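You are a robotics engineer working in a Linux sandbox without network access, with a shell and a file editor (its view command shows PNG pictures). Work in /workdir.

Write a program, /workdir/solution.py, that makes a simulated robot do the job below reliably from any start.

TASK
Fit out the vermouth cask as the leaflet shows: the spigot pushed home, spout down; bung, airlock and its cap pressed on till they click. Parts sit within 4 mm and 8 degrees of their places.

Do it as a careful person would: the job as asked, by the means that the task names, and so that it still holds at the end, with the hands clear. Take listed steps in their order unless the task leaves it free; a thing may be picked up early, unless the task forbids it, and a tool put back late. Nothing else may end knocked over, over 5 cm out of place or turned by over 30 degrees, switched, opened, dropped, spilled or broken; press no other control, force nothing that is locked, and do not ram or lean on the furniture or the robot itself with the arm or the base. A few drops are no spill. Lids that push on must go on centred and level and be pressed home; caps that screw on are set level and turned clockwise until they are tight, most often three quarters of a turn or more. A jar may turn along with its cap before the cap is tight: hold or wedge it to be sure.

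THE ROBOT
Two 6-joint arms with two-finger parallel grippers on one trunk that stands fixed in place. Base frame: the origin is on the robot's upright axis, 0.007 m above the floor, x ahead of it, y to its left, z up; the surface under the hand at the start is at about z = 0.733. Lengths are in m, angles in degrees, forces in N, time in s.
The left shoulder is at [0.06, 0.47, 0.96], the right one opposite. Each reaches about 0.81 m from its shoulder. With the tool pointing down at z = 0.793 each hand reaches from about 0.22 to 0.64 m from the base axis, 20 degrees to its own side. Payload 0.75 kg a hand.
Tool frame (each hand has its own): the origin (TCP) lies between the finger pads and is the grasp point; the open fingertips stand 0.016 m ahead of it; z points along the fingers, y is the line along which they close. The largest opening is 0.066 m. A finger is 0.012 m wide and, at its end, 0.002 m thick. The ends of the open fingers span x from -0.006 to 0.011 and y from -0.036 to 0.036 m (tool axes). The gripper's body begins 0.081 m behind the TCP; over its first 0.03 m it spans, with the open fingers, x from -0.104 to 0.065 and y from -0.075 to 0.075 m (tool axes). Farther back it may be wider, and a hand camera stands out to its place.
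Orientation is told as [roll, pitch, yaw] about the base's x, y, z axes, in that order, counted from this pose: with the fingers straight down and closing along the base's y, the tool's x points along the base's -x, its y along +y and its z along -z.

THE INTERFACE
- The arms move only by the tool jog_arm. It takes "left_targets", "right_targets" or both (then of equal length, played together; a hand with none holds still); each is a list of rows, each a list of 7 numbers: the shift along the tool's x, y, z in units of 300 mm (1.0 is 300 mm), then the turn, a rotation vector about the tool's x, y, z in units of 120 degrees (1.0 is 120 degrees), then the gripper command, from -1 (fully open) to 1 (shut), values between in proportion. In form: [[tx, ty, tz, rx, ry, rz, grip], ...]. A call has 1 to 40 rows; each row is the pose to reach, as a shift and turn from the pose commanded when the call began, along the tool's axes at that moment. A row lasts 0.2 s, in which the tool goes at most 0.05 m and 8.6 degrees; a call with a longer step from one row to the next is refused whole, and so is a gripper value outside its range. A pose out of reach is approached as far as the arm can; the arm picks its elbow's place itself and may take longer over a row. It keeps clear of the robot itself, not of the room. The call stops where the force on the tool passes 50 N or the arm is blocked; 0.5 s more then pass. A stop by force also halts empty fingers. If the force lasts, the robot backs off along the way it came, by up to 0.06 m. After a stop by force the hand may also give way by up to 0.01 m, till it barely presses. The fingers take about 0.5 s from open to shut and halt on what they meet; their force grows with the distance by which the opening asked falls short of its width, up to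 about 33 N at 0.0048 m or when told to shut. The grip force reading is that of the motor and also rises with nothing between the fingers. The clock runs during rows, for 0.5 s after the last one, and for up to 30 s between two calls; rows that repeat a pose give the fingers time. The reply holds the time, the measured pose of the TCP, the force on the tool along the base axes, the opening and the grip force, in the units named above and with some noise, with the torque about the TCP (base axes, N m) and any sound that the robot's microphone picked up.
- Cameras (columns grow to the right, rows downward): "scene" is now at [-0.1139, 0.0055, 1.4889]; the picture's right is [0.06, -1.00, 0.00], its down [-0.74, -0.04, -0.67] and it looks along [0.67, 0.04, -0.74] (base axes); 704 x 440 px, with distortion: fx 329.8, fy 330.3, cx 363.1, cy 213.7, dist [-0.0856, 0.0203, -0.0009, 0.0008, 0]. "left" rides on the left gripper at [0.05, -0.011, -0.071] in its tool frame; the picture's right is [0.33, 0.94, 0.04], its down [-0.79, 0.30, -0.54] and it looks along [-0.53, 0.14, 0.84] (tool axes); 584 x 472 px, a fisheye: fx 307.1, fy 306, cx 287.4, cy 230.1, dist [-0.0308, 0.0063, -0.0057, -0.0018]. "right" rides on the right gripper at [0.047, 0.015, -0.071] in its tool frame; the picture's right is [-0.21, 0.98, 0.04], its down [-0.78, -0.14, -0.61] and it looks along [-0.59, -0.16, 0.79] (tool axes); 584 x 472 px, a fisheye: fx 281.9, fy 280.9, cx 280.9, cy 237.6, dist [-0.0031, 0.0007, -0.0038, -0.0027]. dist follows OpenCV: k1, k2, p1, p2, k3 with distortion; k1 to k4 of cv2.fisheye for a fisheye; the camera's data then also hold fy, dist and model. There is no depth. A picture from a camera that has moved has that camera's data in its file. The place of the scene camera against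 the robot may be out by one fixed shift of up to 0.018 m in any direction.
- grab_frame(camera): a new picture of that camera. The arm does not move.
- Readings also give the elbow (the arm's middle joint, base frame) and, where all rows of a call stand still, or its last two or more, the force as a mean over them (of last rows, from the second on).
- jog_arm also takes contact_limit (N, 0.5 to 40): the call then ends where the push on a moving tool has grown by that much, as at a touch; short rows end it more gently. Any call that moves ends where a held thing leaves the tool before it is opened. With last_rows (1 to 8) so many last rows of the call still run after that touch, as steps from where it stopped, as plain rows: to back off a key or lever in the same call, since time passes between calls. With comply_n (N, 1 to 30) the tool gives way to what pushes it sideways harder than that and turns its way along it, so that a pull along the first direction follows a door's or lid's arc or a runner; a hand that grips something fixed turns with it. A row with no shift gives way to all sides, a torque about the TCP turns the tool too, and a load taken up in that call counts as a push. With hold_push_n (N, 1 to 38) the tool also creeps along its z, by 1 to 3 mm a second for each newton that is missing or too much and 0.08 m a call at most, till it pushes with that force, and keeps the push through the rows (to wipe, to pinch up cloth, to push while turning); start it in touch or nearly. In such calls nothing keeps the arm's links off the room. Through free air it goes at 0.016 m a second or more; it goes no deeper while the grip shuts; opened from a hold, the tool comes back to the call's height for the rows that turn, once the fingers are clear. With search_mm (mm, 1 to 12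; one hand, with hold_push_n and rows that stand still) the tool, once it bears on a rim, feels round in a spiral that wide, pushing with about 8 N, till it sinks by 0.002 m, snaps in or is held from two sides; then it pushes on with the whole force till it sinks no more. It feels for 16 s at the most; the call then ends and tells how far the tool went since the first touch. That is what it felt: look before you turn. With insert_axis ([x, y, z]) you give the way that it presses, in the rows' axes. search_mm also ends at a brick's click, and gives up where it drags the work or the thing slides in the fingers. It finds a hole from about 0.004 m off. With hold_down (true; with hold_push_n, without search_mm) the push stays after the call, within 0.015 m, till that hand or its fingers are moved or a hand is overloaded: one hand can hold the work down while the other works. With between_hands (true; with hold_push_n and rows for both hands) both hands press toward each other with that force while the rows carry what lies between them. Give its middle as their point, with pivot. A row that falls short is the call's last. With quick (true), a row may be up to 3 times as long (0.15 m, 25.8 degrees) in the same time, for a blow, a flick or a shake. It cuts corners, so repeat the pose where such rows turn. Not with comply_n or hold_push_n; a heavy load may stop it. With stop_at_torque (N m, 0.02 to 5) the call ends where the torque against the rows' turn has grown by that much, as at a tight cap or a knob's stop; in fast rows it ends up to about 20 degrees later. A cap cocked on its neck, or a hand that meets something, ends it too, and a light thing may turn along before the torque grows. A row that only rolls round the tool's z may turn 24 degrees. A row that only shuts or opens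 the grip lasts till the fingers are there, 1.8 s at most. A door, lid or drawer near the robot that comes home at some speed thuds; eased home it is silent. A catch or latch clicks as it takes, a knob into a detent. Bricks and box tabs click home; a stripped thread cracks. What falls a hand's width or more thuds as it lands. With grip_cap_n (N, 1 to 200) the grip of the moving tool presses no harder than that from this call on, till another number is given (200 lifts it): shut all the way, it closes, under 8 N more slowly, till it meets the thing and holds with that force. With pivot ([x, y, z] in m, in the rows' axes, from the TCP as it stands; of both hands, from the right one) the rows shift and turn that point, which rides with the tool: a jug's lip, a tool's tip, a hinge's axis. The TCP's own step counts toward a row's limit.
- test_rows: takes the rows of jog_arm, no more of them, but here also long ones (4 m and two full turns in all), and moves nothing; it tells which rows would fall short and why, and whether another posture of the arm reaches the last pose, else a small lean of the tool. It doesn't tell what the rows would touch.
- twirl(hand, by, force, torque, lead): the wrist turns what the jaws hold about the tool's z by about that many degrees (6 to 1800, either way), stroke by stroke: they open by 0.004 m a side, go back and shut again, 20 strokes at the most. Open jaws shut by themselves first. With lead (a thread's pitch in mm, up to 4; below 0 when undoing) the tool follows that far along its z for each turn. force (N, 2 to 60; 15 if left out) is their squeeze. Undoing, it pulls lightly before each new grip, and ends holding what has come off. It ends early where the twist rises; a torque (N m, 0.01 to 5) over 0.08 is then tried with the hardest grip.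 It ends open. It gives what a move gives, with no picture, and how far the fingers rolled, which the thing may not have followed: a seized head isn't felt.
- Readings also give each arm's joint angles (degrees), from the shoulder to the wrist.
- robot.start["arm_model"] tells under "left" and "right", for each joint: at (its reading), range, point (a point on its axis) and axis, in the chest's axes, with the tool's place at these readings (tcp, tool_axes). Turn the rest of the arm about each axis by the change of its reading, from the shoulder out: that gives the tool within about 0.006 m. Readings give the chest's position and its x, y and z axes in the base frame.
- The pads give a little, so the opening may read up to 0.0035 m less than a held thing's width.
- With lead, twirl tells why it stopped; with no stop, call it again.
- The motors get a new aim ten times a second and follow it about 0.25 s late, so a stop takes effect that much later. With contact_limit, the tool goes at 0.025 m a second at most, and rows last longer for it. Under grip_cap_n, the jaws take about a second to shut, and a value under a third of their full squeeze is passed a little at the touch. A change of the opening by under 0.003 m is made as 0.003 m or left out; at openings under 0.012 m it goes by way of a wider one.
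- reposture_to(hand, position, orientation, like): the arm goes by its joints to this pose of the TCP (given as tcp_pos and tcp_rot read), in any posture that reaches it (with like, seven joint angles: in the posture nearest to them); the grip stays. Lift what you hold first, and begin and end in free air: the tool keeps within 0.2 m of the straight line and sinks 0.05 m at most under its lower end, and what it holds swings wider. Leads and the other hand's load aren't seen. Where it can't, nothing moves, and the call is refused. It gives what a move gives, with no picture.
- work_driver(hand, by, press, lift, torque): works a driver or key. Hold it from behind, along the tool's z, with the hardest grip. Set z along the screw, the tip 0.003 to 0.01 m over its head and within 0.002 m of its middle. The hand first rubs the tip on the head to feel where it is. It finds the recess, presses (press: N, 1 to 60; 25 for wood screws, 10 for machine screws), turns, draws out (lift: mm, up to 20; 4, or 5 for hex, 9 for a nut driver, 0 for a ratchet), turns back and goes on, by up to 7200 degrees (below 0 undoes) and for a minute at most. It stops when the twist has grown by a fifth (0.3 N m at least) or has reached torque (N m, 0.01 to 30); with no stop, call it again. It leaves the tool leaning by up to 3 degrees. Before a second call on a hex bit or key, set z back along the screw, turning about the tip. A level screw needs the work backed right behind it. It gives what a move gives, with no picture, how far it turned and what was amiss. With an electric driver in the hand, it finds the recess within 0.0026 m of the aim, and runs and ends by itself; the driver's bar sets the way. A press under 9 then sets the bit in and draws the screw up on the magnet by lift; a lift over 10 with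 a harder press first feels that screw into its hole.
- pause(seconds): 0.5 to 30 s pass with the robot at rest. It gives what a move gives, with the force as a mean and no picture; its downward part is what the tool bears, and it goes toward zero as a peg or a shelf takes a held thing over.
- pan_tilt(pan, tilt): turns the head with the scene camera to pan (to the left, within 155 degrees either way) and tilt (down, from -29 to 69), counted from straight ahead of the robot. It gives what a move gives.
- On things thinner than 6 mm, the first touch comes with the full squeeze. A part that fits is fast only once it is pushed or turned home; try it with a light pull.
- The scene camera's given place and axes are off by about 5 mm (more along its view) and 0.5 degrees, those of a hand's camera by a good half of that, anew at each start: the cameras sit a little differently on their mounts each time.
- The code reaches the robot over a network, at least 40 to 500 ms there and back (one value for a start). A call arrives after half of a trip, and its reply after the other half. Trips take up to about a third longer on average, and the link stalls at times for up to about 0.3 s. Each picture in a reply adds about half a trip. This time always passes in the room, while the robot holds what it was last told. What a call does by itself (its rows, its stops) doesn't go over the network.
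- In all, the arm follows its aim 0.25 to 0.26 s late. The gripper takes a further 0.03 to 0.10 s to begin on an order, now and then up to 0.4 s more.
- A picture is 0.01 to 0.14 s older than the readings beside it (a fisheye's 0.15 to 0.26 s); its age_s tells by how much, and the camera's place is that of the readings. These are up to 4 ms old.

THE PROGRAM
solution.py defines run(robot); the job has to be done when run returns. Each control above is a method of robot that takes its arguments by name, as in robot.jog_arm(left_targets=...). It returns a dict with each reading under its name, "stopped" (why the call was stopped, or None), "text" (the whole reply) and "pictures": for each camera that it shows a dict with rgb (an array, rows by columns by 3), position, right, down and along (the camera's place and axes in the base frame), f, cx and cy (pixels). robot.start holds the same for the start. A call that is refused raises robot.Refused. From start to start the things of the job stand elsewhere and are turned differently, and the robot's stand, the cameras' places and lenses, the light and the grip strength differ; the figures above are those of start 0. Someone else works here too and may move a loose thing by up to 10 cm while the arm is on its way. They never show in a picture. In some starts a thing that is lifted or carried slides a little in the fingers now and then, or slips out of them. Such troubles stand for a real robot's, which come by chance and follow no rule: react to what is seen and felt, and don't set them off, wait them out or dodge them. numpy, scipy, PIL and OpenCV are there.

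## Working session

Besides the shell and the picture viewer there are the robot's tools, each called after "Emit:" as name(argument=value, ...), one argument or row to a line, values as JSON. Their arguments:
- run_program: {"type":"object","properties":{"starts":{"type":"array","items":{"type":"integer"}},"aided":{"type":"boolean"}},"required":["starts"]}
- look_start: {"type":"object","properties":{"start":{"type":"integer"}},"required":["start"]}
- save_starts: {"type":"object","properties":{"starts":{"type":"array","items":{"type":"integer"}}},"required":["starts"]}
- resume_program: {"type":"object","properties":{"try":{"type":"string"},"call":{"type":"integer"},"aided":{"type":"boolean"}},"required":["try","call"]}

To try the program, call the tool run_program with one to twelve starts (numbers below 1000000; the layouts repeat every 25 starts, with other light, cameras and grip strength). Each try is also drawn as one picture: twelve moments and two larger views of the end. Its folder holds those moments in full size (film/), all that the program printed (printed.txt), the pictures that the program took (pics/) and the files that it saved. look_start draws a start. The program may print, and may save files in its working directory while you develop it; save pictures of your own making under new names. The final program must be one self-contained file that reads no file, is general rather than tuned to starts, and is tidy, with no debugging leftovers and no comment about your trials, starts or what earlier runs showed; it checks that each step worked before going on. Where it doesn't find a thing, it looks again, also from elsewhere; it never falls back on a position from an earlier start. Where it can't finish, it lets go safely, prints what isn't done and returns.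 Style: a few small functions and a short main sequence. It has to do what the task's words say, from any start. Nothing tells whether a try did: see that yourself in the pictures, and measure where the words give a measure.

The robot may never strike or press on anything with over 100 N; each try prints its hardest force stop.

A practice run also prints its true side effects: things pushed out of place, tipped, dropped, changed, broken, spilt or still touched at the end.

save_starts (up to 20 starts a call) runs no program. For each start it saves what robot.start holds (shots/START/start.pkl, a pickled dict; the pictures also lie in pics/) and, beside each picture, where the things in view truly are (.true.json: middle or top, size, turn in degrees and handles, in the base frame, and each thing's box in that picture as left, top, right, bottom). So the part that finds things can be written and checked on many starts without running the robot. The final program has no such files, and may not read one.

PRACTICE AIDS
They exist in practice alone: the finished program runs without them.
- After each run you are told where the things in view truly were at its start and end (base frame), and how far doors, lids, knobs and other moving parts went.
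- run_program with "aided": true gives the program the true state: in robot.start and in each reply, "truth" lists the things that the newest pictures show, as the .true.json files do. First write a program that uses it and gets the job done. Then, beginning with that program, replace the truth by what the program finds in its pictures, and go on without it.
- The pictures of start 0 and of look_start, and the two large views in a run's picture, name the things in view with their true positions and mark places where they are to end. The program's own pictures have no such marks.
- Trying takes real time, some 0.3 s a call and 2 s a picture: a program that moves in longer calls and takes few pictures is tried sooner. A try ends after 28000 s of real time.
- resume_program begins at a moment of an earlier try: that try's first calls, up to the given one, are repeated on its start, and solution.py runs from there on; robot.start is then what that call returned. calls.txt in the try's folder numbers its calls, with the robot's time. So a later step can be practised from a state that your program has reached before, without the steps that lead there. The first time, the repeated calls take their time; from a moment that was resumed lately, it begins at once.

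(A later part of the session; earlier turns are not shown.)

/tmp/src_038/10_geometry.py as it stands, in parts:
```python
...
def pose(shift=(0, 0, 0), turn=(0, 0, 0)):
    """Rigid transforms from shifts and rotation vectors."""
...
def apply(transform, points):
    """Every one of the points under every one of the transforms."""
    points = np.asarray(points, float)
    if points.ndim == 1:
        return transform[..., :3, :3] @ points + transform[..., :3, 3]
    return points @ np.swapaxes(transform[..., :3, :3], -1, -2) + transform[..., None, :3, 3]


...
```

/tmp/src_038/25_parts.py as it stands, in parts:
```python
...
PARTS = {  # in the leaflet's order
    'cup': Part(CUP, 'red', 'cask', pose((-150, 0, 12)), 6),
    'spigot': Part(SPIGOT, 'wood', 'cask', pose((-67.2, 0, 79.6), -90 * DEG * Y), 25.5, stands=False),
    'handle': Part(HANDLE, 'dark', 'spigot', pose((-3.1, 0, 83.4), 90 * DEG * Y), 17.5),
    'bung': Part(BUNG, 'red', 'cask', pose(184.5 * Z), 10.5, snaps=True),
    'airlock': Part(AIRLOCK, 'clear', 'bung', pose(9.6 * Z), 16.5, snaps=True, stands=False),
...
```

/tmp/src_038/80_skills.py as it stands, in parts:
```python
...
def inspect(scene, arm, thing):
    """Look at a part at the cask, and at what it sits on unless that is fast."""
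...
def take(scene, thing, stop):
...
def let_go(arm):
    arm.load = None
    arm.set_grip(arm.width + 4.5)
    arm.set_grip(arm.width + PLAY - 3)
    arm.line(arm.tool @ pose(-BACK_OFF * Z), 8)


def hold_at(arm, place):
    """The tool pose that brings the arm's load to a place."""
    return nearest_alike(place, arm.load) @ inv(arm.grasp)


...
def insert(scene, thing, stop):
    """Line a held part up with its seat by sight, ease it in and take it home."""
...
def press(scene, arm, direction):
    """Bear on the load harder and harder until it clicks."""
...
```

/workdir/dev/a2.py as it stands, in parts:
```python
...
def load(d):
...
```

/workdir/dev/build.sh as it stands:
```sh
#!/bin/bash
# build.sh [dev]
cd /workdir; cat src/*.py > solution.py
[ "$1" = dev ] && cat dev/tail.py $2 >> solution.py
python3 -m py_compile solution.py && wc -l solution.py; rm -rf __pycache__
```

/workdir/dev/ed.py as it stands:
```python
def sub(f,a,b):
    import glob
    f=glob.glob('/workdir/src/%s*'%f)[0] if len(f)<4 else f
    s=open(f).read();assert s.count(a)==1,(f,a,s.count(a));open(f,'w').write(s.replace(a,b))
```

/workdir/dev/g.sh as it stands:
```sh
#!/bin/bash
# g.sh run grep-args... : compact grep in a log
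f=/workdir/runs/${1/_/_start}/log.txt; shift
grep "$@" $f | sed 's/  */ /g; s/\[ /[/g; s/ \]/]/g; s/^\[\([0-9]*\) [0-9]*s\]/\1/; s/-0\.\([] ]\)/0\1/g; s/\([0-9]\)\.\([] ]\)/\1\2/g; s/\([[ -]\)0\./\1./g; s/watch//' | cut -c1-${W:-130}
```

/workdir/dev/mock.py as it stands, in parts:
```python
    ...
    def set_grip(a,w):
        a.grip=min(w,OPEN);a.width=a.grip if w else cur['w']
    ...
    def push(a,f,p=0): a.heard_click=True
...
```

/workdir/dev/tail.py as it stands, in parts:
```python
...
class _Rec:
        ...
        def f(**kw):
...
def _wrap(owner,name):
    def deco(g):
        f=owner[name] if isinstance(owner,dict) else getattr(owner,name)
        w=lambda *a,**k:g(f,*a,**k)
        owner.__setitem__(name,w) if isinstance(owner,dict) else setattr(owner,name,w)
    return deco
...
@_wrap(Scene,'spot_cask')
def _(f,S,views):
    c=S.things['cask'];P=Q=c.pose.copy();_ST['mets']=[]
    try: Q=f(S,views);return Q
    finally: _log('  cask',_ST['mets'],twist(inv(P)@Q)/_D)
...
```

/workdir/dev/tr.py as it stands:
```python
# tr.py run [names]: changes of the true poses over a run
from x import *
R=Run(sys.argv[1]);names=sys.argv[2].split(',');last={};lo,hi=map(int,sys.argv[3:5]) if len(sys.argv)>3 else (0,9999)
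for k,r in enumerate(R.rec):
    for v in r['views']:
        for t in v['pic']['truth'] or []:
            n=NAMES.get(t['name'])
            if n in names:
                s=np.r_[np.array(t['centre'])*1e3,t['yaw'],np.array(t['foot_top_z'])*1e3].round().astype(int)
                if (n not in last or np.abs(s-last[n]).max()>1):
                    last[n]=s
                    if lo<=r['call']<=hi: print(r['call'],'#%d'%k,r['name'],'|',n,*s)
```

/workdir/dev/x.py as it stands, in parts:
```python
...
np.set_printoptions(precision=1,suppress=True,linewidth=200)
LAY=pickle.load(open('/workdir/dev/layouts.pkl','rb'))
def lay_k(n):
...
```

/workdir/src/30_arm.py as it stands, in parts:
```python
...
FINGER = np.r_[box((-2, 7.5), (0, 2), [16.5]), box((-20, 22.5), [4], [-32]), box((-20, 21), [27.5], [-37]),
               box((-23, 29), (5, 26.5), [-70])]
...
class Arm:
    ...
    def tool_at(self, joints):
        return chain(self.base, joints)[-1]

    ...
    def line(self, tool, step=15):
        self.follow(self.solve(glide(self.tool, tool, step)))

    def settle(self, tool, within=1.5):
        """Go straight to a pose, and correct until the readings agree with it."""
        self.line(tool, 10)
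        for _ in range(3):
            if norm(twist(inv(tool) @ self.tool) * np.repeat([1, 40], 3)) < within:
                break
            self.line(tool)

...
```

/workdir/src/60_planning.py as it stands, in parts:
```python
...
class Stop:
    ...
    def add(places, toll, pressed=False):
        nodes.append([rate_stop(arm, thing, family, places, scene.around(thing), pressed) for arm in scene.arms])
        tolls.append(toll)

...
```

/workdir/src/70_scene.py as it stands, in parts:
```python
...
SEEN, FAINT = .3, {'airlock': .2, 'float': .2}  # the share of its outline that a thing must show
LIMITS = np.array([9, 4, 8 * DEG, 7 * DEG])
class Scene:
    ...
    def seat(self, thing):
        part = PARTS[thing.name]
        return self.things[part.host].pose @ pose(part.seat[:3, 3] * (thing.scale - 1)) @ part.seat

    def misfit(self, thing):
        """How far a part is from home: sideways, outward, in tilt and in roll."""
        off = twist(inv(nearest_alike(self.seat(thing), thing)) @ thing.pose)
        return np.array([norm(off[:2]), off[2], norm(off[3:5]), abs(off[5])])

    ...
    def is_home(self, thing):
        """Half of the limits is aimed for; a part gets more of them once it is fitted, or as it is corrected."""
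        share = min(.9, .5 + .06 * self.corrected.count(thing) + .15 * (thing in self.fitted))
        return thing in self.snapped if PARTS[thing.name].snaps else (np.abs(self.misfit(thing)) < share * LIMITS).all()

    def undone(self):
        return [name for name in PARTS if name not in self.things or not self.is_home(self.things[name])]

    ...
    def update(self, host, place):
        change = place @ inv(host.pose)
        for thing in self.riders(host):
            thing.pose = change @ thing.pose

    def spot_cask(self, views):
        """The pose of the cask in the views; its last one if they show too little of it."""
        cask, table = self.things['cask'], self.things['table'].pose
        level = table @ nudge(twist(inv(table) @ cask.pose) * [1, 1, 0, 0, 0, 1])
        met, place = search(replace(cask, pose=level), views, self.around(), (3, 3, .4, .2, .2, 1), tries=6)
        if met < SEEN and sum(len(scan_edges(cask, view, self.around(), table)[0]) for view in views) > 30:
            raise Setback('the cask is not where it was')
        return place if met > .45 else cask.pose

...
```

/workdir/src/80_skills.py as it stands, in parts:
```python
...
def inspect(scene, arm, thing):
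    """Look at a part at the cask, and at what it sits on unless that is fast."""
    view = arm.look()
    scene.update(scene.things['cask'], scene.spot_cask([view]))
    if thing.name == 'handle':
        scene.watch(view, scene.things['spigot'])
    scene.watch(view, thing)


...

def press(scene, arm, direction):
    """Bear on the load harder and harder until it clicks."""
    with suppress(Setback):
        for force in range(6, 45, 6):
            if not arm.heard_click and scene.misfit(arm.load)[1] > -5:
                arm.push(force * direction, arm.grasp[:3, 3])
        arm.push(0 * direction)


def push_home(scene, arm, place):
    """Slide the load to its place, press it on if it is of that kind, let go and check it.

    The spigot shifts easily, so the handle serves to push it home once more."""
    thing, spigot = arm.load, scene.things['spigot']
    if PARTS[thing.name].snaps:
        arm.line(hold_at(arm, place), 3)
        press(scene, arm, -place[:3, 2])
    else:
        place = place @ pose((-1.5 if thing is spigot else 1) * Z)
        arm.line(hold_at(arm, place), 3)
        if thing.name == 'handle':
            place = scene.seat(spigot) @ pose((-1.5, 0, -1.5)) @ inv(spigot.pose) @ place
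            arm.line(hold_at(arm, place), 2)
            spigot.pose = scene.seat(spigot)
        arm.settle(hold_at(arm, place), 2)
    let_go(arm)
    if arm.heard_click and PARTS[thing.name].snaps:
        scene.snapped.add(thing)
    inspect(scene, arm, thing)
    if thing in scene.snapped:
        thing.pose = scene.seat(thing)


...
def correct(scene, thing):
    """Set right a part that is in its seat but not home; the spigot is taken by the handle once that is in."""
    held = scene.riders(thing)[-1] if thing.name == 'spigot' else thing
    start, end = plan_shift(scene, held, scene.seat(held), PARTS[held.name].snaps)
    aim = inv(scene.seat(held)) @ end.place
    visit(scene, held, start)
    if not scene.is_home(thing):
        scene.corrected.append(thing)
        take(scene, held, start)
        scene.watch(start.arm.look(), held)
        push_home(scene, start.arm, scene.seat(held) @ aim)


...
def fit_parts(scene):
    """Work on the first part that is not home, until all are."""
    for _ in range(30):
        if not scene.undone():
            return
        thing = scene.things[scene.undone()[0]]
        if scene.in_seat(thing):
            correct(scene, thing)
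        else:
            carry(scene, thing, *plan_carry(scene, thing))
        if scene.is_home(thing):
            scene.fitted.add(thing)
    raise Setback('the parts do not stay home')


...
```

```bash
cd /workdir; dev/g.sh 039_407 -n -E "bung|push|TEXT|SETBACK|width" | sed -n 1,75p
```

```text
3:[60 123s] STOCK#1 cask [345 112 835] z1.00; leaflet [641 213 856] z1.00; table [500 0 706] z1.00; block [452 -173 743] z-1.00; r
8:[69 169s] width 50.8
24:[96 222s] width 18.7
40:[119 263s] width 18.7
49:[139 310s] width 8.3
65:[156 342s] VISIT#31 bung right cost 1.1 tilt 40 h 24 w 36.0 at [224 -214 731] q [42 32 108 23 75 23]
67:[161 354s] #32 bung table [.71, .73] [-.6 .5 1.4 0 0 -.4]
69:[164 359s] width 27.7
70:[165 361s] INSERT#33 bung right cost 2.8 tilt 40 h 24 w 36.0 at [393 104 926] q [55 39 54 21 52 145]
72:[169 371s] #34 bung hand [.55, .58] [.3 1.3 1.8 .7 -1.1 0] misfit [1 -1 22.6 1.1 -1 .2]
74:[171 373s] #35 bung hand [.55, .59] [.2 .1 -.2 .1 .7 .1] misfit [.1 .5 15.3 -.4 -.3 0]
77:[175 379s] #36 bung hand [.61, .61] [-.1 .1 -.3 .1 .5 .1] misfit [.3 -.1 3.4 -.4 -.3 -.1]
78:[177 383s] push 6 F [-7.1 -10.3 1.5] [-.5 .3 1.6 -.1 -.2 -.4] w 34.6
79:[178 384s] push 12 F [3.8 4.7 10.8] [-.4 .4 1.5 -.1 -.2 -.3] w 34.6
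80:[179 385s] push 18 F [-2.2 -1.9 13.5] [-.3 .6 1.3 0 -.2 -.4] w 34.6
81:[180 386s] push 24 F [8.6 13.2 22.3] [-.1 1.5 .2 .2 -.2 -.1] w 34.6
82:[181 388s] push 30 F [.6 2.1 24.3] [.6 4.4 -6.7 1.1 -1 -.2] w 33.8
83:[182 390s] push 0 F [-4.4 -8.1 -2] [-.3 3.5 -6.2 .7 -.7 -.2] w 33.8
85:[186 395s] #37 bung seat [.25, .57, .63] [.3 -4.1 6.8 -.6 .7 .3] misfit [-.1 -.7 .6 .1 0 .1]
86:[186 395s] VISIT#38 bung left cost 1.5 tilt 10 h 24 w 36.0 at [394 104 927] q [-44 23 78 -7 71 -139]
88:[194 417s] #39 bung seat [.62, .62, .57] [.4 .7 -.5 -.1 .2 -.3] misfit [.3 0 0 0 .2 -.2]
90:[197 423s] width 34.9
91:[198 423s] #40 bung hand [.53, .57] [.6 .1 -.7 .3 -.2 .1] misfit [.3 .3 .8 -.3 .4 -.2]
92:[200 426s] push 6 F [-3 2.6 2.2] [.4 .4 .8 0 .1 -.2] w 34.9
93:[201 427s] push 12 F [5.8 -5.7 11.5] [.6 .3 .7 0 .1 -.2] w 34.9
94:[202 428s] push 18 F [10.6 -10.7 21.5] [.7 .3 .5 .1 .2 -.1] w 34.9
95:[203 430s] push 24 F [8.7 -8.5 24] [.8 .2 .4 .1 .1 -.1] w 34.9
96:[204 431s] push 30 F [9 -9.2 26.8] [1.2 -.3 -.6 -.1 .1 -.1] w 34.9
97:[205 432s] push 36 F [11.2 -10.3 31.7] [1.2 -1.3 -4.5 -.5 -.2 -.3] w 34.9
98:[206 434s] TEXT jog_arm ['stopped in row 3 (left hand): the force on the tool passed its limit at 50 N (the readings are from a
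99:[207 434s] SETBACK stopped in row 3 (left hand): the force on the tool passed its limit at 50 N (the readings are from after th
101:[211 440s] #41 bung seat [.51, .58, .58] [-.1 .8 4.9 -.1 -.5 .2] misfit [.9 -.4 .6 -.4 -.7 0]
102:[211 440s] VISIT#42 bung left cost 1.5 tilt 9 h 24 w 36.0 at [392 105 927] q [-50 23 78 7 72 136]
104:[218 462s] #43 bung seat [.64, .64, .59] [-.3 .2 -.5 .4 .7 -.4] misfit [.5 -.2 .1 0 0 -.4]
106:[222 468s] width 33.8
107:[223 468s] #44 bung hand [.58, .56] [.5 .5 -1 -.6 -.7 .4] misfit [.5 .5 1.1 .5 -.7 .1]
108:[225 472s] push 6 F [10 -11.3 11] [-.4 .4 1 .1 .1 .1] w 33.8
109:[226 473s] push 12 F [-2.7 3.4 7.5] [.1 .1 .9 0 0 .1] w 33.8
110:[227 474s] push 18 F [1 .2 14.7] [.3 -.1 .8 -.1 0 .1] w 33.8
111:[228 476s] push 24 F [9.7 -10.4 27.3] [.1 .1 .5 0 .1 0] w 33.8
112:[229 477s] TEXT jog_arm ['heard: snap']
113:[229 477s] push 30 F [9 -8.1 26.6] [-.1 0 -.4 0 .2 -.1] w 33.8
114:[230 478s] push 0 F [-2.8 3.8 1.1] [-.2 0 -.2 .1 .1 0] w 33.8
116:[234 484s] #45 bung seat [.7, .7, .69] [.3 .1 .2 0 -.2 -.6] misfit [.2 0 0 .1 -.1 .4]
121:[246 514s] width 38.9
130:[258 536s] push 6 F [1.7 5.2 4.3] [-.1 0 1.8 -.1 .1 0] w 38.9
131:[259 537s] TEXT jog_arm ['heard: snap']
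132:[259 537s] push 12 F [3.6 8.4 9.6] [.1 -.4 .1 -.3 0 0] w 38.9
133:[260 538s] push 0 F [-.2 -4.8 -1.9] [.5 -.4 .3 -.2 -.2 0] w 38.9
140:[273 565s] width 8.3
159:[313 642s] width 31.7
168:[324 660s] push 6 F [5.8 -8.3 9.8] [1 .1 2.4 .5 .1 -.1] w 32.4
169:[325 661s] push 12 F [6.6 -8.3 15.3] [1.1 -.3 2.2 .4 .1 -.1] w 32.4
170:[326 662s] push 18 F [6.6 -8.2 20.3] [1 -.6 2 .4 0 .2] w 32.4
171:[327 664s] push 24 F [7.7 -10.8 27.8] [.7 -1.5 .8 0 .2 -.1] w 32.4
172:[328 665s] push 30 F [4.6 -5.4 25.9] [1.4 -3 -2.2 -.4 -.1 -.1] w 32.4
173:[329 666s] TEXT jog_arm ['heard: snap']
174:[329 666s] push 36 F [9.2 -9.8 32] [1.5 -3.2 -2.7 -.5 0 -.2] w 32.4
175:[330 668s] push 0 F [-3.3 3.9 -4.9] [1.4 -2.8 -2.6 -.4 -.1 -.2] w 32.4
```

```bash
cd /workdir; cp -r src /tmp/src_039; cat > /tmp/e1.py <<'EOF'
import sys; sys.path.insert(0,'/workdir/dev')
from ed import sub
sub('80', '''def press(scene, arm, direction):
    """Bear on the load harder and harder until it clicks."""
    with suppress(Setback):
        for force in range(6, 45, 6):
            if not arm.heard_click and scene.misfit(arm.load)[1] > -5:
                arm.push(force * direction, arm.grasp[:3, 3])
        arm.push(0 * direction)


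def push_home(scene, arm, place):
    """Slide the load to its place, press it on if it is of that kind, let go and check it.

    The spigot shifts easily, so the handle serves to push it home once more."""
    thing, spigot = arm.load, scene.things['spigot']
    if PARTS[thing.name].snaps:
        arm.line(hold_at(arm, place), 3)
        press(scene, arm, -place[:3, 2])
    else:
        place = place @ pose((-1.5 if thing is spigot else 1) * Z)
        arm.line(hold_at(arm, place), 3)
        if thing.name == 'handle':
            place = scene.seat(spigot) @ pose((-1.5, 0, -1.5)) @ inv(spigot.pose) @ place
            arm.line(hold_at(arm, place), 2)
            spigot.pose = scene.seat(spigot)
        arm.settle(hold_at(arm, place), 2)
    let_go(arm)
    if arm.heard_click and PARTS[thing.name].snaps:
        scene.snapped.add(thing)
    inspect(scene, arm, thing)
    if thing in scene.snapped:
        thing.pose = scene.seat(thing)
''', '''def press(scene, arm, thing, point):
    """With a point of the tool, bear down on a part until it clicks or the fingers slide; let go and check it."""
    with suppress(Setback):
        for force in range(6, 45, 6):
            if not arm.heard_click and apply(arm.tool_at(arm.goal) - arm.tool, point)[2] < 5:
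                arm.push(-force * Z, point)
        arm.push(0 * Z)
    let_go(arm)
    if arm.heard_click:
        scene.snapped.add(thing)
    inspect(scene, arm, thing)
    if thing in scene.snapped:
        thing.pose = scene.seat(thing)


def press_on_top(scene, arm, thing):
    """Press a part on with the fingertips, which does not depend on the strength of the grip."""
    tip = min(FINGER[:4] * [1, 0, 1], key=lambda corner: apply(arm.tool, corner)[2])
    tool = pose(thing.place(thing.shape.corners.max(0) * Z) - apply(arm.tool, tip)) @ arm.tool
    arm.line(pose(12 * Z) @ tool)
    arm.set_grip(18 * thing.scale)
    arm.settle(pose(4 * Z) @ tool)
    arm.heard_click = False
    arm.line(tool, 2)
    press(scene, arm, thing, tip)


def push_home(scene, arm, place):
    """Slide the load to its place, press it on if it is of that kind, let go and check it.

    The spigot shifts easily, so the handle serves to push it home once more."""
    thing, spigot = arm.load, scene.things['spigot']
    if PARTS[thing.name].snaps:
        arm.line(hold_at(arm, place), 3)
        return press(scene, arm, thing, arm.grasp[:3, 3])
    place = place @ pose((-1.5 if thing is spigot else 1) * Z)
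    arm.line(hold_at(arm, place), 3)
    if thing.name == 'handle':
        place = scene.seat(spigot) @ pose((-1.5, 0, -1.5)) @ inv(spigot.pose) @ place
        arm.line(hold_at(arm, place), 2)
        spigot.pose = scene.seat(spigot)
    arm.settle(hold_at(arm, place), 2)
    let_go(arm)
    inspect(scene, arm, thing)
''')
sub('80', '''    if not scene.is_home(thing):
        scene.corrected.append(thing)
        take(scene, held, start)
''', '''    if not scene.is_home(thing):
        scene.corrected.append(thing)
        if thing.name in ('bung', 'cap') and (scene.misfit(thing) < .7 * LIMITS).all() and scene.corrected.count(thing) % 2:
            return press_on_top(scene, start.arm, thing)
        take(scene, held, start)
''')
sub('80', '''        if scene.is_home(thing):
            scene.fitted.add(thing)
''', '''        scene.fitted.update(scene.things[name] for name in PARTS if name not in scene.undone())
''')
sub('80', "    scene.spot_cask([view])\n    scene.watch", "    scene.spot_cask([view], least=.2)\n    scene.watch")
sub('70', "def spot_cask(self, views):", "def spot_cask(self, views, least=SEEN):")
sub('70', "if met < SEEN and sum(", "if met < least and sum(")
EOF
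python3 /tmp/e1.py
sed -i 's/^def _(f,S,views):$/def _(f,S,views,**k):/; s/try: Q=f(S,views);return Q/try: Q=f(S,views,**k);return Q/' dev/tail.py
cat > dev/weak.py <<'EOF'
@_wrap(Arm,'push')
def _(f,a,force,*k):
    if a.load and a.load.name in ('bung','cap') and norm(force)>7 and a.load not in _ST['S'].corrected: return
    f(a,force,*k)
EOF
dev/build.sh dev dev/weak.py; sed -n 1,200p dev/mock.py | grep -n -E "press|push|spot_cask"
```

```text
1574 solution.py
18:    Arm.follow=follow;Arm.reset_aim=lambda a:0;Arm.set_grip=set_grip;Arm.look=lambda a:None;Scene.watch=lambda *a,**k:0;Scene.spot_cask=lambda s,v:s.things['cask'].pose
19:    def push(a,f,p=0): a.heard_click=True
20:    Arm.push=push
```

```bash
cd /workdir; sed -i 's/Scene.spot_cask=lambda s,v:/Scene.spot_cask=lambda s,v,**k:/' dev/mock.py
```

```text
(no output)
```

Emit:
run_program(
  starts=[502,512,515,517,518,520],
  aided=true,
)

```text
start 502: the program ran to its end; ended at 844 s after 394 calls; force stops 0; side effects: none; picture: runs/040_start502/film.png
truly, at the start (base frame, m): 
truly, at the end (base frame, m): 
Looking again, because the airlock is not where it should be
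All parts are fitted.
cupR > spiL > spiL hanR > bunL > bunL airR ! airR > floR > capL > capL hanL | fitted 7 | real 1007 cpu 160

start 512: the program ran to its end; ended at 735 s after 342 calls; force stops 0; side effects: none; picture: runs/040_start512/film.png
truly, at the start (base frame, m): vermouth cask middle [0.381, 0.04, 0.837], turned -79.0 degrees; wooden spigot middle [0.449, 0.284, 0.751], turned 51.0 degrees; spigot handle middle [0.274, -0.223, 0.758], turned 65.0 degrees; copper drip cup middle [0.286, 0.324, 0.751], turned -38.0 degrees; airlock float middle [0.349, -0.216, 0.764], turned -45.0 degrees; bored bung middle [0.54, -0.1, 0.751], turned 3.0 degrees; airlock body middle [0.333, -0.091, 0.757], turned -179.0 degrees; airlock cap middle [0.528, -0.331, 0.751], turned -108.0 degrees; fittings block middle [0.476, -0.225, 0.749], turned -112.0 degrees; tap rest middle [0.489, 0.225, 0.759], turned -92.0 degrees; leaflet middle [0.654, 0.221, 0.863], turned -92.0 degrees
truly, at the end (base frame, m): vermouth cask middle [0.381, 0.04, 0.837], turned -79.0 degrees; wooden spigot middle [0.313, 0.027, 0.81], turned -79.0 degrees; spigot handle middle [0.277, 0.02, 0.832], turned -79.0 degrees; copper drip cup middle [0.277, 0.022, 0.764], turned -140.0 degrees; airlock float middle [0.428, 0.05, 0.989], turned -95.0 degrees; bored bung middle [0.427, 0.049, 0.939], turned 7.0 degrees; airlock body middle [0.427, 0.049, 0.969], turned -175.0 degrees; airlock cap middle [0.427, 0.049, 1.009], turned -169.0 degrees; fittings block middle [0.476, -0.225, 0.749], turned -112.0 degrees; tap rest middle [0.489, 0.225, 0.759], turned -92.0 degrees
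All parts are fitted.
cupL > spiL > spiL hanR > bunR > bunL airR > floR > capR > capL hanL | fitted 7 | real 958 cpu 151

start 515: the program ran to its end; ended at 771 s after 363 calls; force stops 0; side effects: none; picture: runs/040_start515/film.png
truly, at the start (base frame, m): vermouth cask middle [0.406, 0.202, 0.833], turned -72.0 degrees; wooden spigot middle [0.358, 0.354, 0.752], turned -49.0 degrees; spigot handle middle [0.414, 0.095, 0.759], turned 125.0 degrees; copper drip cup middle [0.284, 0.459, 0.752], turned -103.0 degrees; airlock float middle [0.632, -0.082, 0.764], turned -140.0 degrees; bored bung middle [0.48, -0.164, 0.752], turned 180.0 degrees; airlock body middle [0.296, -0.048, 0.758], turned 174.0 degrees; airlock cap middle [0.386, -0.128, 0.752], turned -120.0 degrees; fittings block middle [0.504, -0.043, 0.75], turned -62.0 degrees
truly, at the end (base frame, m): vermouth cask middle [0.406, 0.202, 0.833], turned -72.0 degrees; wooden spigot middle [0.344, 0.181, 0.807], turned -71.0 degrees; spigot handle middle [0.311, 0.171, 0.828], turned 108.0 degrees; copper drip cup middle [0.311, 0.17, 0.764], turned 124.0 degrees; airlock float middle [0.447, 0.217, 0.975], turned -35.0 degrees; bored bung middle [0.447, 0.216, 0.928], turned -131.0 degrees; airlock body middle [0.447, 0.216, 0.957], turned 115.0 degrees; airlock cap middle [0.447, 0.216, 0.994], turned -111.0 degrees; tap rest middle [0.415, 0.459, 0.759], turned -29.0 degrees
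All parts are fitted.
cupL > spiL > spiL hanL > bunR _ bunL > bunL airL > floR _ floL > capL > capL hanL | fitted 7 | real 952 cpu 155

start 517: the program ran to its end; ended at 967 s after 439 calls; force stops 0; side effects: none; picture: runs/040_start517/film.png
truly, at the start (base frame, m): vermouth cask middle [0.411, 0.058, 0.851], turned -79.0 degrees; wooden spigot middle [0.57, 0.241, 0.759], turned -51.0 degrees; spigot handle middle [0.435, -0.205, 0.767], turned 51.0 degrees; copper drip cup middle [0.303, 0.215, 0.76], turned 32.0 degrees; airlock float middle [0.395, -0.293, 0.773], turned -138.0 degrees; bored bung middle [0.349, -0.213, 0.76], turned 68.0 degrees; airlock body middle [0.315, -0.083, 0.766], turned 45.0 degrees; airlock cap middle [0.493, -0.067, 0.76], turned 30.0 degrees; tap rest middle [0.411, 0.27, 0.768], turned -108.0 degrees; fittings block middle [0.53, -0.219, 0.757], turned 97.0 degrees
truly, at the end (base frame, m): vermouth cask middle [0.411, 0.058, 0.851], turned -79.0 degrees; wooden spigot middle [0.339, 0.044, 0.821], turned -79.0 degrees; spigot handle middle [0.301, 0.036, 0.846], turned 103.0 degrees; copper drip cup middle [0.302, 0.036, 0.773], turned -138.0 degrees; airlock float middle [0.459, 0.067, 1.012], turned -50.0 degrees; bored bung middle [0.46, 0.068, 0.958], turned -11.0 degrees; airlock body middle [0.46, 0.068, 0.991], turned 111.0 degrees; airlock cap middle [0.46, 0.068, 1.033], turned 7.0 degrees; tap rest middle [0.411, 0.27, 0.768], turned -108.0 degrees
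Looking again, because the cap is not where it should be
All parts are fitted.
cupL > spiL > spiR spiL hanR > hanL bunR > bunL airL > floR > capR ! capR > capL hanL | fitted 7 | real 1113 cpu 169

start 518: the program ran to its end; ended at 837 s after 421 calls; force stops 0; side effects: none; picture: runs/040_start518/film.png
truly, at the start (base frame, m): vermouth cask middle [0.397, -0.001, 0.839], turned -105.0 degrees; wooden spigot middle [0.575, 0.15, 0.753], turned -114.0 degrees; spigot handle middle [0.323, -0.2, 0.76], turned 22.0 degrees; copper drip cup middle [0.304, 0.171, 0.753], turned 22.0 degrees; airlock float middle [0.424, -0.119, 0.765], turned -146.0 degrees; bored bung middle [0.197, -0.171, 0.753], turned 79.0 degrees; airlock body middle [0.374, -0.383, 0.759], turned 126.0 degrees; airlock cap middle [0.266, -0.296, 0.753], turned -159.0 degrees; fittings block middle [0.428, -0.254, 0.751], turned -136.0 degrees; tap rest middle [0.438, 0.254, 0.76], turned -147.0 degrees
truly, at the end (base frame, m): vermouth cask middle [0.397, -0.001, 0.839], turned -105.0 degrees; wooden spigot middle [0.329, 0.017, 0.811], turned -105.0 degrees; spigot handle middle [0.294, 0.026, 0.834], turned 74.0 degrees; copper drip cup middle [0.294, 0.024, 0.765], turned 171.0 degrees; airlock float middle [0.442, -0.013, 0.99], turned 176.0 degrees; bored bung middle [0.442, -0.013, 0.94], turned -76.0 degrees; airlock body middle [0.442, -0.013, 0.97], turned -116.0 degrees; airlock cap middle [0.442, -0.013, 1.01], turned 111.0 degrees; fittings block middle [0.428, -0.254, 0.751], turned -136.0 degrees; tap rest middle [0.438, 0.254, 0.76], turned -147.0 degrees
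Looking again, because the spigot is not where it should be
All parts are fitted.
cupL > spiL ! spiL > spiL hanR > bunR > bunR airR > floR > capR > capR hanL | fitted 7 | real 1102 cpu 197

start 520: the program ran to its end; ended at 965 s after 445 calls; force stops 0; side effects: none; picture: runs/040_start520/film.png
truly, at the start (base frame, m): vermouth cask middle [0.393, 0.057, 0.837], turned -94.0 degrees; wooden spigot middle [0.373, 0.332, 0.748], turned -85.0 degrees; spigot handle middle [0.525, -0.132, 0.755], turned -19.0 degrees; copper drip cup middle [0.337, -0.216, 0.748], turned 145.0 degrees; airlock float middle [0.372, -0.102, 0.761], turned -106.0 degrees; bored bung middle [0.351, -0.292, 0.748], turned 86.0 degrees; airlock body middle [0.299, -0.113, 0.754], turned -142.0 degrees; airlock cap middle [0.523, 0.218, 0.748], turned 86.0 degrees; fittings block middle [0.443, -0.179, 0.746], turned -94.0 degrees; tap rest middle [0.423, 0.247, 0.756], turned -127.0 degrees; leaflet middle [0.69, 0.168, 0.858], turned -98.0 degrees
truly, at the end (base frame, m): vermouth cask middle [0.394, 0.065, 0.837], turned -93.0 degrees; wooden spigot middle [0.322, 0.068, 0.808], turned -93.0 degrees; spigot handle middle [0.283, 0.07, 0.832], turned -94.0 degrees; copper drip cup middle [0.283, 0.07, 0.761], turned 154.0 degrees; airlock float middle [0.443, 0.062, 0.994], turned -85.0 degrees; bored bung middle [0.442, 0.063, 0.942], turned 38.0 degrees; airlock body middle [0.442, 0.063, 0.974], turned -100.0 degrees; airlock cap middle [0.442, 0.063, 1.015], turned 102.0 degrees; tap rest middle [0.423, 0.247, 0.756], turned -127.0 degrees; fittings block middle [0.443, -0.179, 0.746], turned -94.0 degrees
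Looking again, because the right hand missed the bung
All parts are fitted.
cupR > spiL > spiL spiL hanR > bunR ! bunR > bunL airR > floL > capL > capL capL hanL | fitted 7 | real 1161 cpu 179
```

```bash
cd /workdir; dev/g.sh 040_520 -E "bung|cap|push|TEXT|SETBACK|width|settle" | sed -n 14,120p | cut -c1-125; python3 dev/tr.py 040_520 cask | head
```

```text
136 width 18.6
139 settle 1 [.9 -1 -.5 0 .1 -.2] F [-.4 -2.1 5.2]
153 settle 1 [-.2 -.5 .8 -.1 -.1 -.1] F [-15.6 -10.7 4.2]
154 width 34.4
164 settle 1 [-.5 .2 -.8 -.1 -.2 -.2] F [10 28.9 -.6]
169 settle 1 [-.5 .8 .1 -.3 -.3 -.1] F [-3.2 -7.5 -2.2]
173 VISIT#35 bung right cost 1.2 tilt 40 h 24 w 35.7 at [344 -293 734] q [9 18 138 77 39 38]
179 #36 bung table [.71, .71] [.6 .6 .7 0 0 -.5]
181 settle 1 [.3 .1 -.2 -.2 .2 -.1] F [-8.2 -2.6 7.5]
185 SETBACK the right hand missed the bung ['assemble', 'fit_parts', 'carry', 'take'] [36.6, 17.0]
245 STOCK#38 bung [298 -229 748] z1.00; missing []
245 VISIT#39 bung right cost 1.7 tilt 40 h 24 w 35.7 at [298 -229 734] q [22 19 134 -111 -43 41]
251 #40 bung table [.75, .74] [1.5 -2 -.2 0 0 -.4]
253 settle 1 [-.2 .2 .2 .1 -.1 0] F [-6.8 -4.5 7.5]
254 width 32.9
255 INSERT#41 bung right cost 3.7 tilt 40 h 24 w 35.7 at [436 52 929] q [53 33 64 3 43 -5]
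259 #42 bung hand [.65, .65] [0 .4 0 0 .2 0] misfit [.3 1.4 25.6 -.1 -.3 0]
261 #43 bung hand [.65, .65] [0 0 .2 .1 0 0] misfit [-.5 -.6 15.3 -.2 -.1 0]
262 settle 1 [.3 .6 .4 0 .1 -.2] F [12.5 15.1 1.6]
264 #44 bung hand [.68, .67] [0 -.1 -.2 -.1 .1 .1] misfit [-.2 -.6 9.8 .4 .4 .1]
266 #45 bung hand [.63, .63] [.2 .1 .3 0 -.1 0] misfit [.4 .3 15.6 0 0 .1]
267 settle 1 [-.6 -.3 .1 .1 -.1 -.2] F [.9 -.3 4.6]
269 #46 bung hand [.67, .68] [.1 .3 .1 0 .1 .3] misfit [-.4 .5 10 .6 .5 .5]
271 #47 bung hand [.65, .65] [-.4 -.3 -.2 .1 -.1 -.1] misfit [.4 .1 17 0 -.3 .3]
275 settle 4 [-.1 .8 -.1 -.1 .2 -.1] F [.5 .7 -7.5]
277 #48 bung hand [.63, .68] [.4 .2 .1 0 .1 0] misfit [.6 -1.9 1.4 .1 -.1 0]
279 push 6 F [6.4 9.7 10.7] [-.7 0 1 -.1 .2 -.1] w 33.8
280 push 0 F [-2.1 -2.6 -1.4] [-.4 .4 1.9 0 .1 -.1] w 33.8
284 #49 bung seat [.68, .71, .66] [.6 -.2 -1.4 .4 -.3 -.2] misfit [.2 .1 .5 .3 -.2 -.3]
284 VISIT#50 bung left cost 2.4 tilt 20 h 24 w 35.7 at [439 57 929] q [-47 28 71 -1 61 2]
292 #51 bung seat [.66, .69, .63] [.2 0 0 .3 -.2 .3] misfit [.5 .1 .5 .6 -.4 0]
296 settle 2 [.6 -.7 1 0 .1 0] F [-11.5 12.2 -5.3]
298 push 6 F [8.9 -10.3 11] w 18.9
299 push 12 F [7.9 -8.5 13] w 18.9
300 push 18 F [10.3 -11.3 21.2] w 18.9
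301 TEXT jog_arm ['heard: snap']
301 push 24 F [12.9 -13.9 26.1] w 18.9
302 push 0 F [-5 5.2 -1.2] w 18.9
306 #52 bung seat [.64, .66, .62] [-.4 -.2 -.5 -.5 .3 -.3] misfit [0 -.1 0 .1 -.1 -.3]
317 settle 1 [-.3 .4 .9 -.2 -.5 -.2] F [1.3 3.2 5.5]
318 width 38.4
328 settle 1 [.6 -.5 .2 0 .2 .1] F [-6.4 -6.9 4.5]
332 push 6 F [.1 .9 3.7] [.3 0 1.3 0 -.5 0] w 38.4
333 push 12 F [5.7 6.3 9.5] [.1 -.1 1.2 0 -.5 -.2] w 38.4
334 push 18 F [4.8 7 14.9] [-.5 0 1 -.1 0 -.2] w 38.4
335 TEXT jog_arm ['heard: snap']
335 push 24 F [10.7 12.1 20.9] [-.8 -.5 0 0 .2 .5] w 38.4
336 push 0 F [-4.8 -2.7 -.1] [-1.1 -.1 .5 0 .2 -.3] w 38.4
353 settle 4 [2.1 -.9 .7 .1 .6 -.1] F [-.8 .9 -7.7]
354 width 8.1
362 settle 1 [.4 -.1 -1.1 .1 -.1 -.2] F [16.8 -19.4 8.6]
366 settle 1 [-.8 0 -1.3 0 -.4 -.2] F [15.8 -17.6 8]
370 VISIT#67 cap left cost 1.0 tilt 31 h 23 w 33.2 at [517 217 734] q [-18 41 87 -39 51 -81]
375 #68 cap table [.73, .73] [-.6 .2 1.4 .3 .7 .4]
377 settle 1 [-.9 1.1 .2 -.3 -.1 -.1] F [-13.2 5.2 5.6]
378 width 29.5
379 INSERT#69 cap left cost 1.7 tilt 30 h 23 w 33.2 at [438 58 1001] q [-41 22 66 -19 68 -140]
383 #70 cap hand [.42, .63] [-4.7 1.6 9.1 1.1 -6.2 .6] misfit [-4.5 .2 13.2 5.3 3.6 -.3]
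385 #71 cap hand [.62, .63] [.2 -.1 .1 -.2 0 -.1] misfit [-.5 .1 14.5 .2 .2 .1]
386 settle 1 [-.1 .1 -.4 .1 .2 .2] F [16.7 -13.5 4.3]
388 #72 cap hand [.63, .63] [0 .1 0 -.1 -.1 -.1] misfit [0 .7 .5 -.2 .2 0]
390 push 6 F [9.4 -7 10.1] [.9 .2 -.1 -.2 -.2 -.2] w 32.5
391 push 0 F [9 -6.5 4.1] [.9 .4 .1 -.2 -.1 .1] w 32.5
395 #73 cap seat [.47, .67, .38] [.7 0 4.2 -3.2 11.6 -.4] misfit [1.7 .4 4.2 -3.5 11.5 -.3]
395 VISIT#74 cap left cost 2.0 tilt 28 h 23 w 33.2 at [440 57 1005] q [-56 18 81 30 52 129]
402 #75 cap seat [.69, .69, .32] [-.3 -.1 .3 .3 0 -.2] misfit [1.4 .4 4.6 -3.3 11.4 .5]
406 settle 3 [.1 -.7 -.1 0 .1 -.2] F [.6 -.6 -8.2]
407 width 32.2
408 #76 cap hand [.47, .63] [-5.8 1.5 5 -.3 7.5 .4] misfit [2.7 -1 -3 -1.3 4.3 .1]
410 push 6 F [1.8 -1.4 .1] [-.3 0 -2.4 .1 .2 .1] w 32.2
411 push 12 F [.9 -.6 4.5] [-2.9 -.2 -7.2 -.1 .9 .2] w 32.2
412 push 0 F [-5.2 8 -7.4] [-1.4 -.5 -3.2 0 .5 .2] w 32.2
416 #77 cap seat [.73, .62, .58] [.6 .8 6.1 .5 -1.8 .4] misfit [-.7 .4 2.9 .4 -1.2 -.4]
416 VISIT#78 cap left cost 1.5 tilt 31 h 23 w 33.2 at [436 62 1004] q [-54 22 72 19 63 139]
420 #79 cap seat [.77, .77, .62] [0 0 .3 -.3 .1 .4] misfit [-.8 .4 3.2 .1 -1.2 -.1]
423 settle 2 [0 .1 .8 0 .1 -.1] F [-7.7 9.6 -4.9]
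424 width 32.5
425 #80 cap hand [.63, .63] [.5 -.3 .2 -.1 -.4 -.1] misfit [-.5 .7 3.3 -.1 -.8 -.1]
427 push 6 F [5.8 -9 12] [.1 .5 2.4 .1 -.3 -.1] w 32.5
428 push 12 F [5.3 -7.8 14.5] [-.2 .4 2.2 0 -.3 0] w 32.5
429 push 18 F [7.9 -10.7 22.6] [-.5 .5 1.9 -.1 -.4 .1] w 32.5
430 push 24 F [-.2 2.3 17.8] [-1.1 .4 1.7 -.1 -.2 .1] w 32.5
431 push 30 F [4.2 -3.4 26] [-1.7 .3 1.4 -.1 -.1 .2] w 32.5
432 TEXT jog_arm ['heard: snap']
432 push 36 F [1.9 -.7 30.1] [-2.3 .3 .4 -.1 .1 .2] w 32.5
433 push 0 F [-2.6 2.1 -.5] [-1.7 .2 1.3 -.1 0 -.1] w 32.5
437 #81 cap seat [.76, .76, .7] [1.1 -.1 -.6 .4 .1 .6] misfit [-.6 .2 .7 .3 .1 -.5]
445 END cupR > spiL > spiL spiL hanR > bunR ! bunR > bunL airR > floL > capL > capL capL hanL fitted 7
60 #0 None | cask 393 57 837 -94 734 940
264 #44 bung | cask 395 57 837 -93 734 940
277 #48 bung | cask 397 59 837 -93 734 940
306 #52 bung | cask 398 61 837 -93 734 940
416 #77 cap | cask 394 64 837 -93 734 940
```

View /workdir/runs/040_start502/film.png

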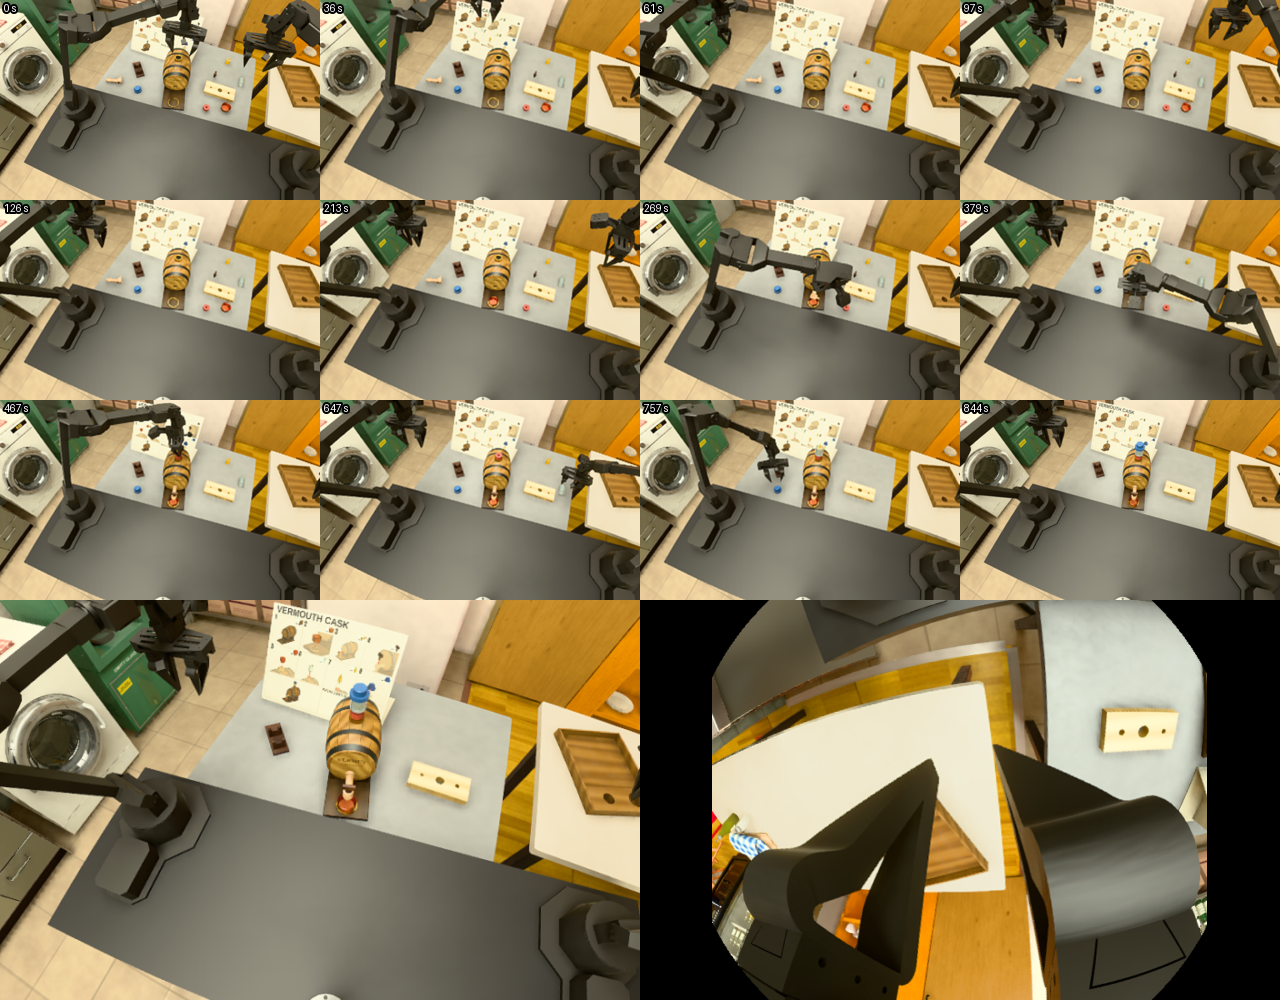

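```bash
cd /workdir; dev/build.sh dev; cp -r src /tmp/src_040
```

```text
1570 solution.py
```

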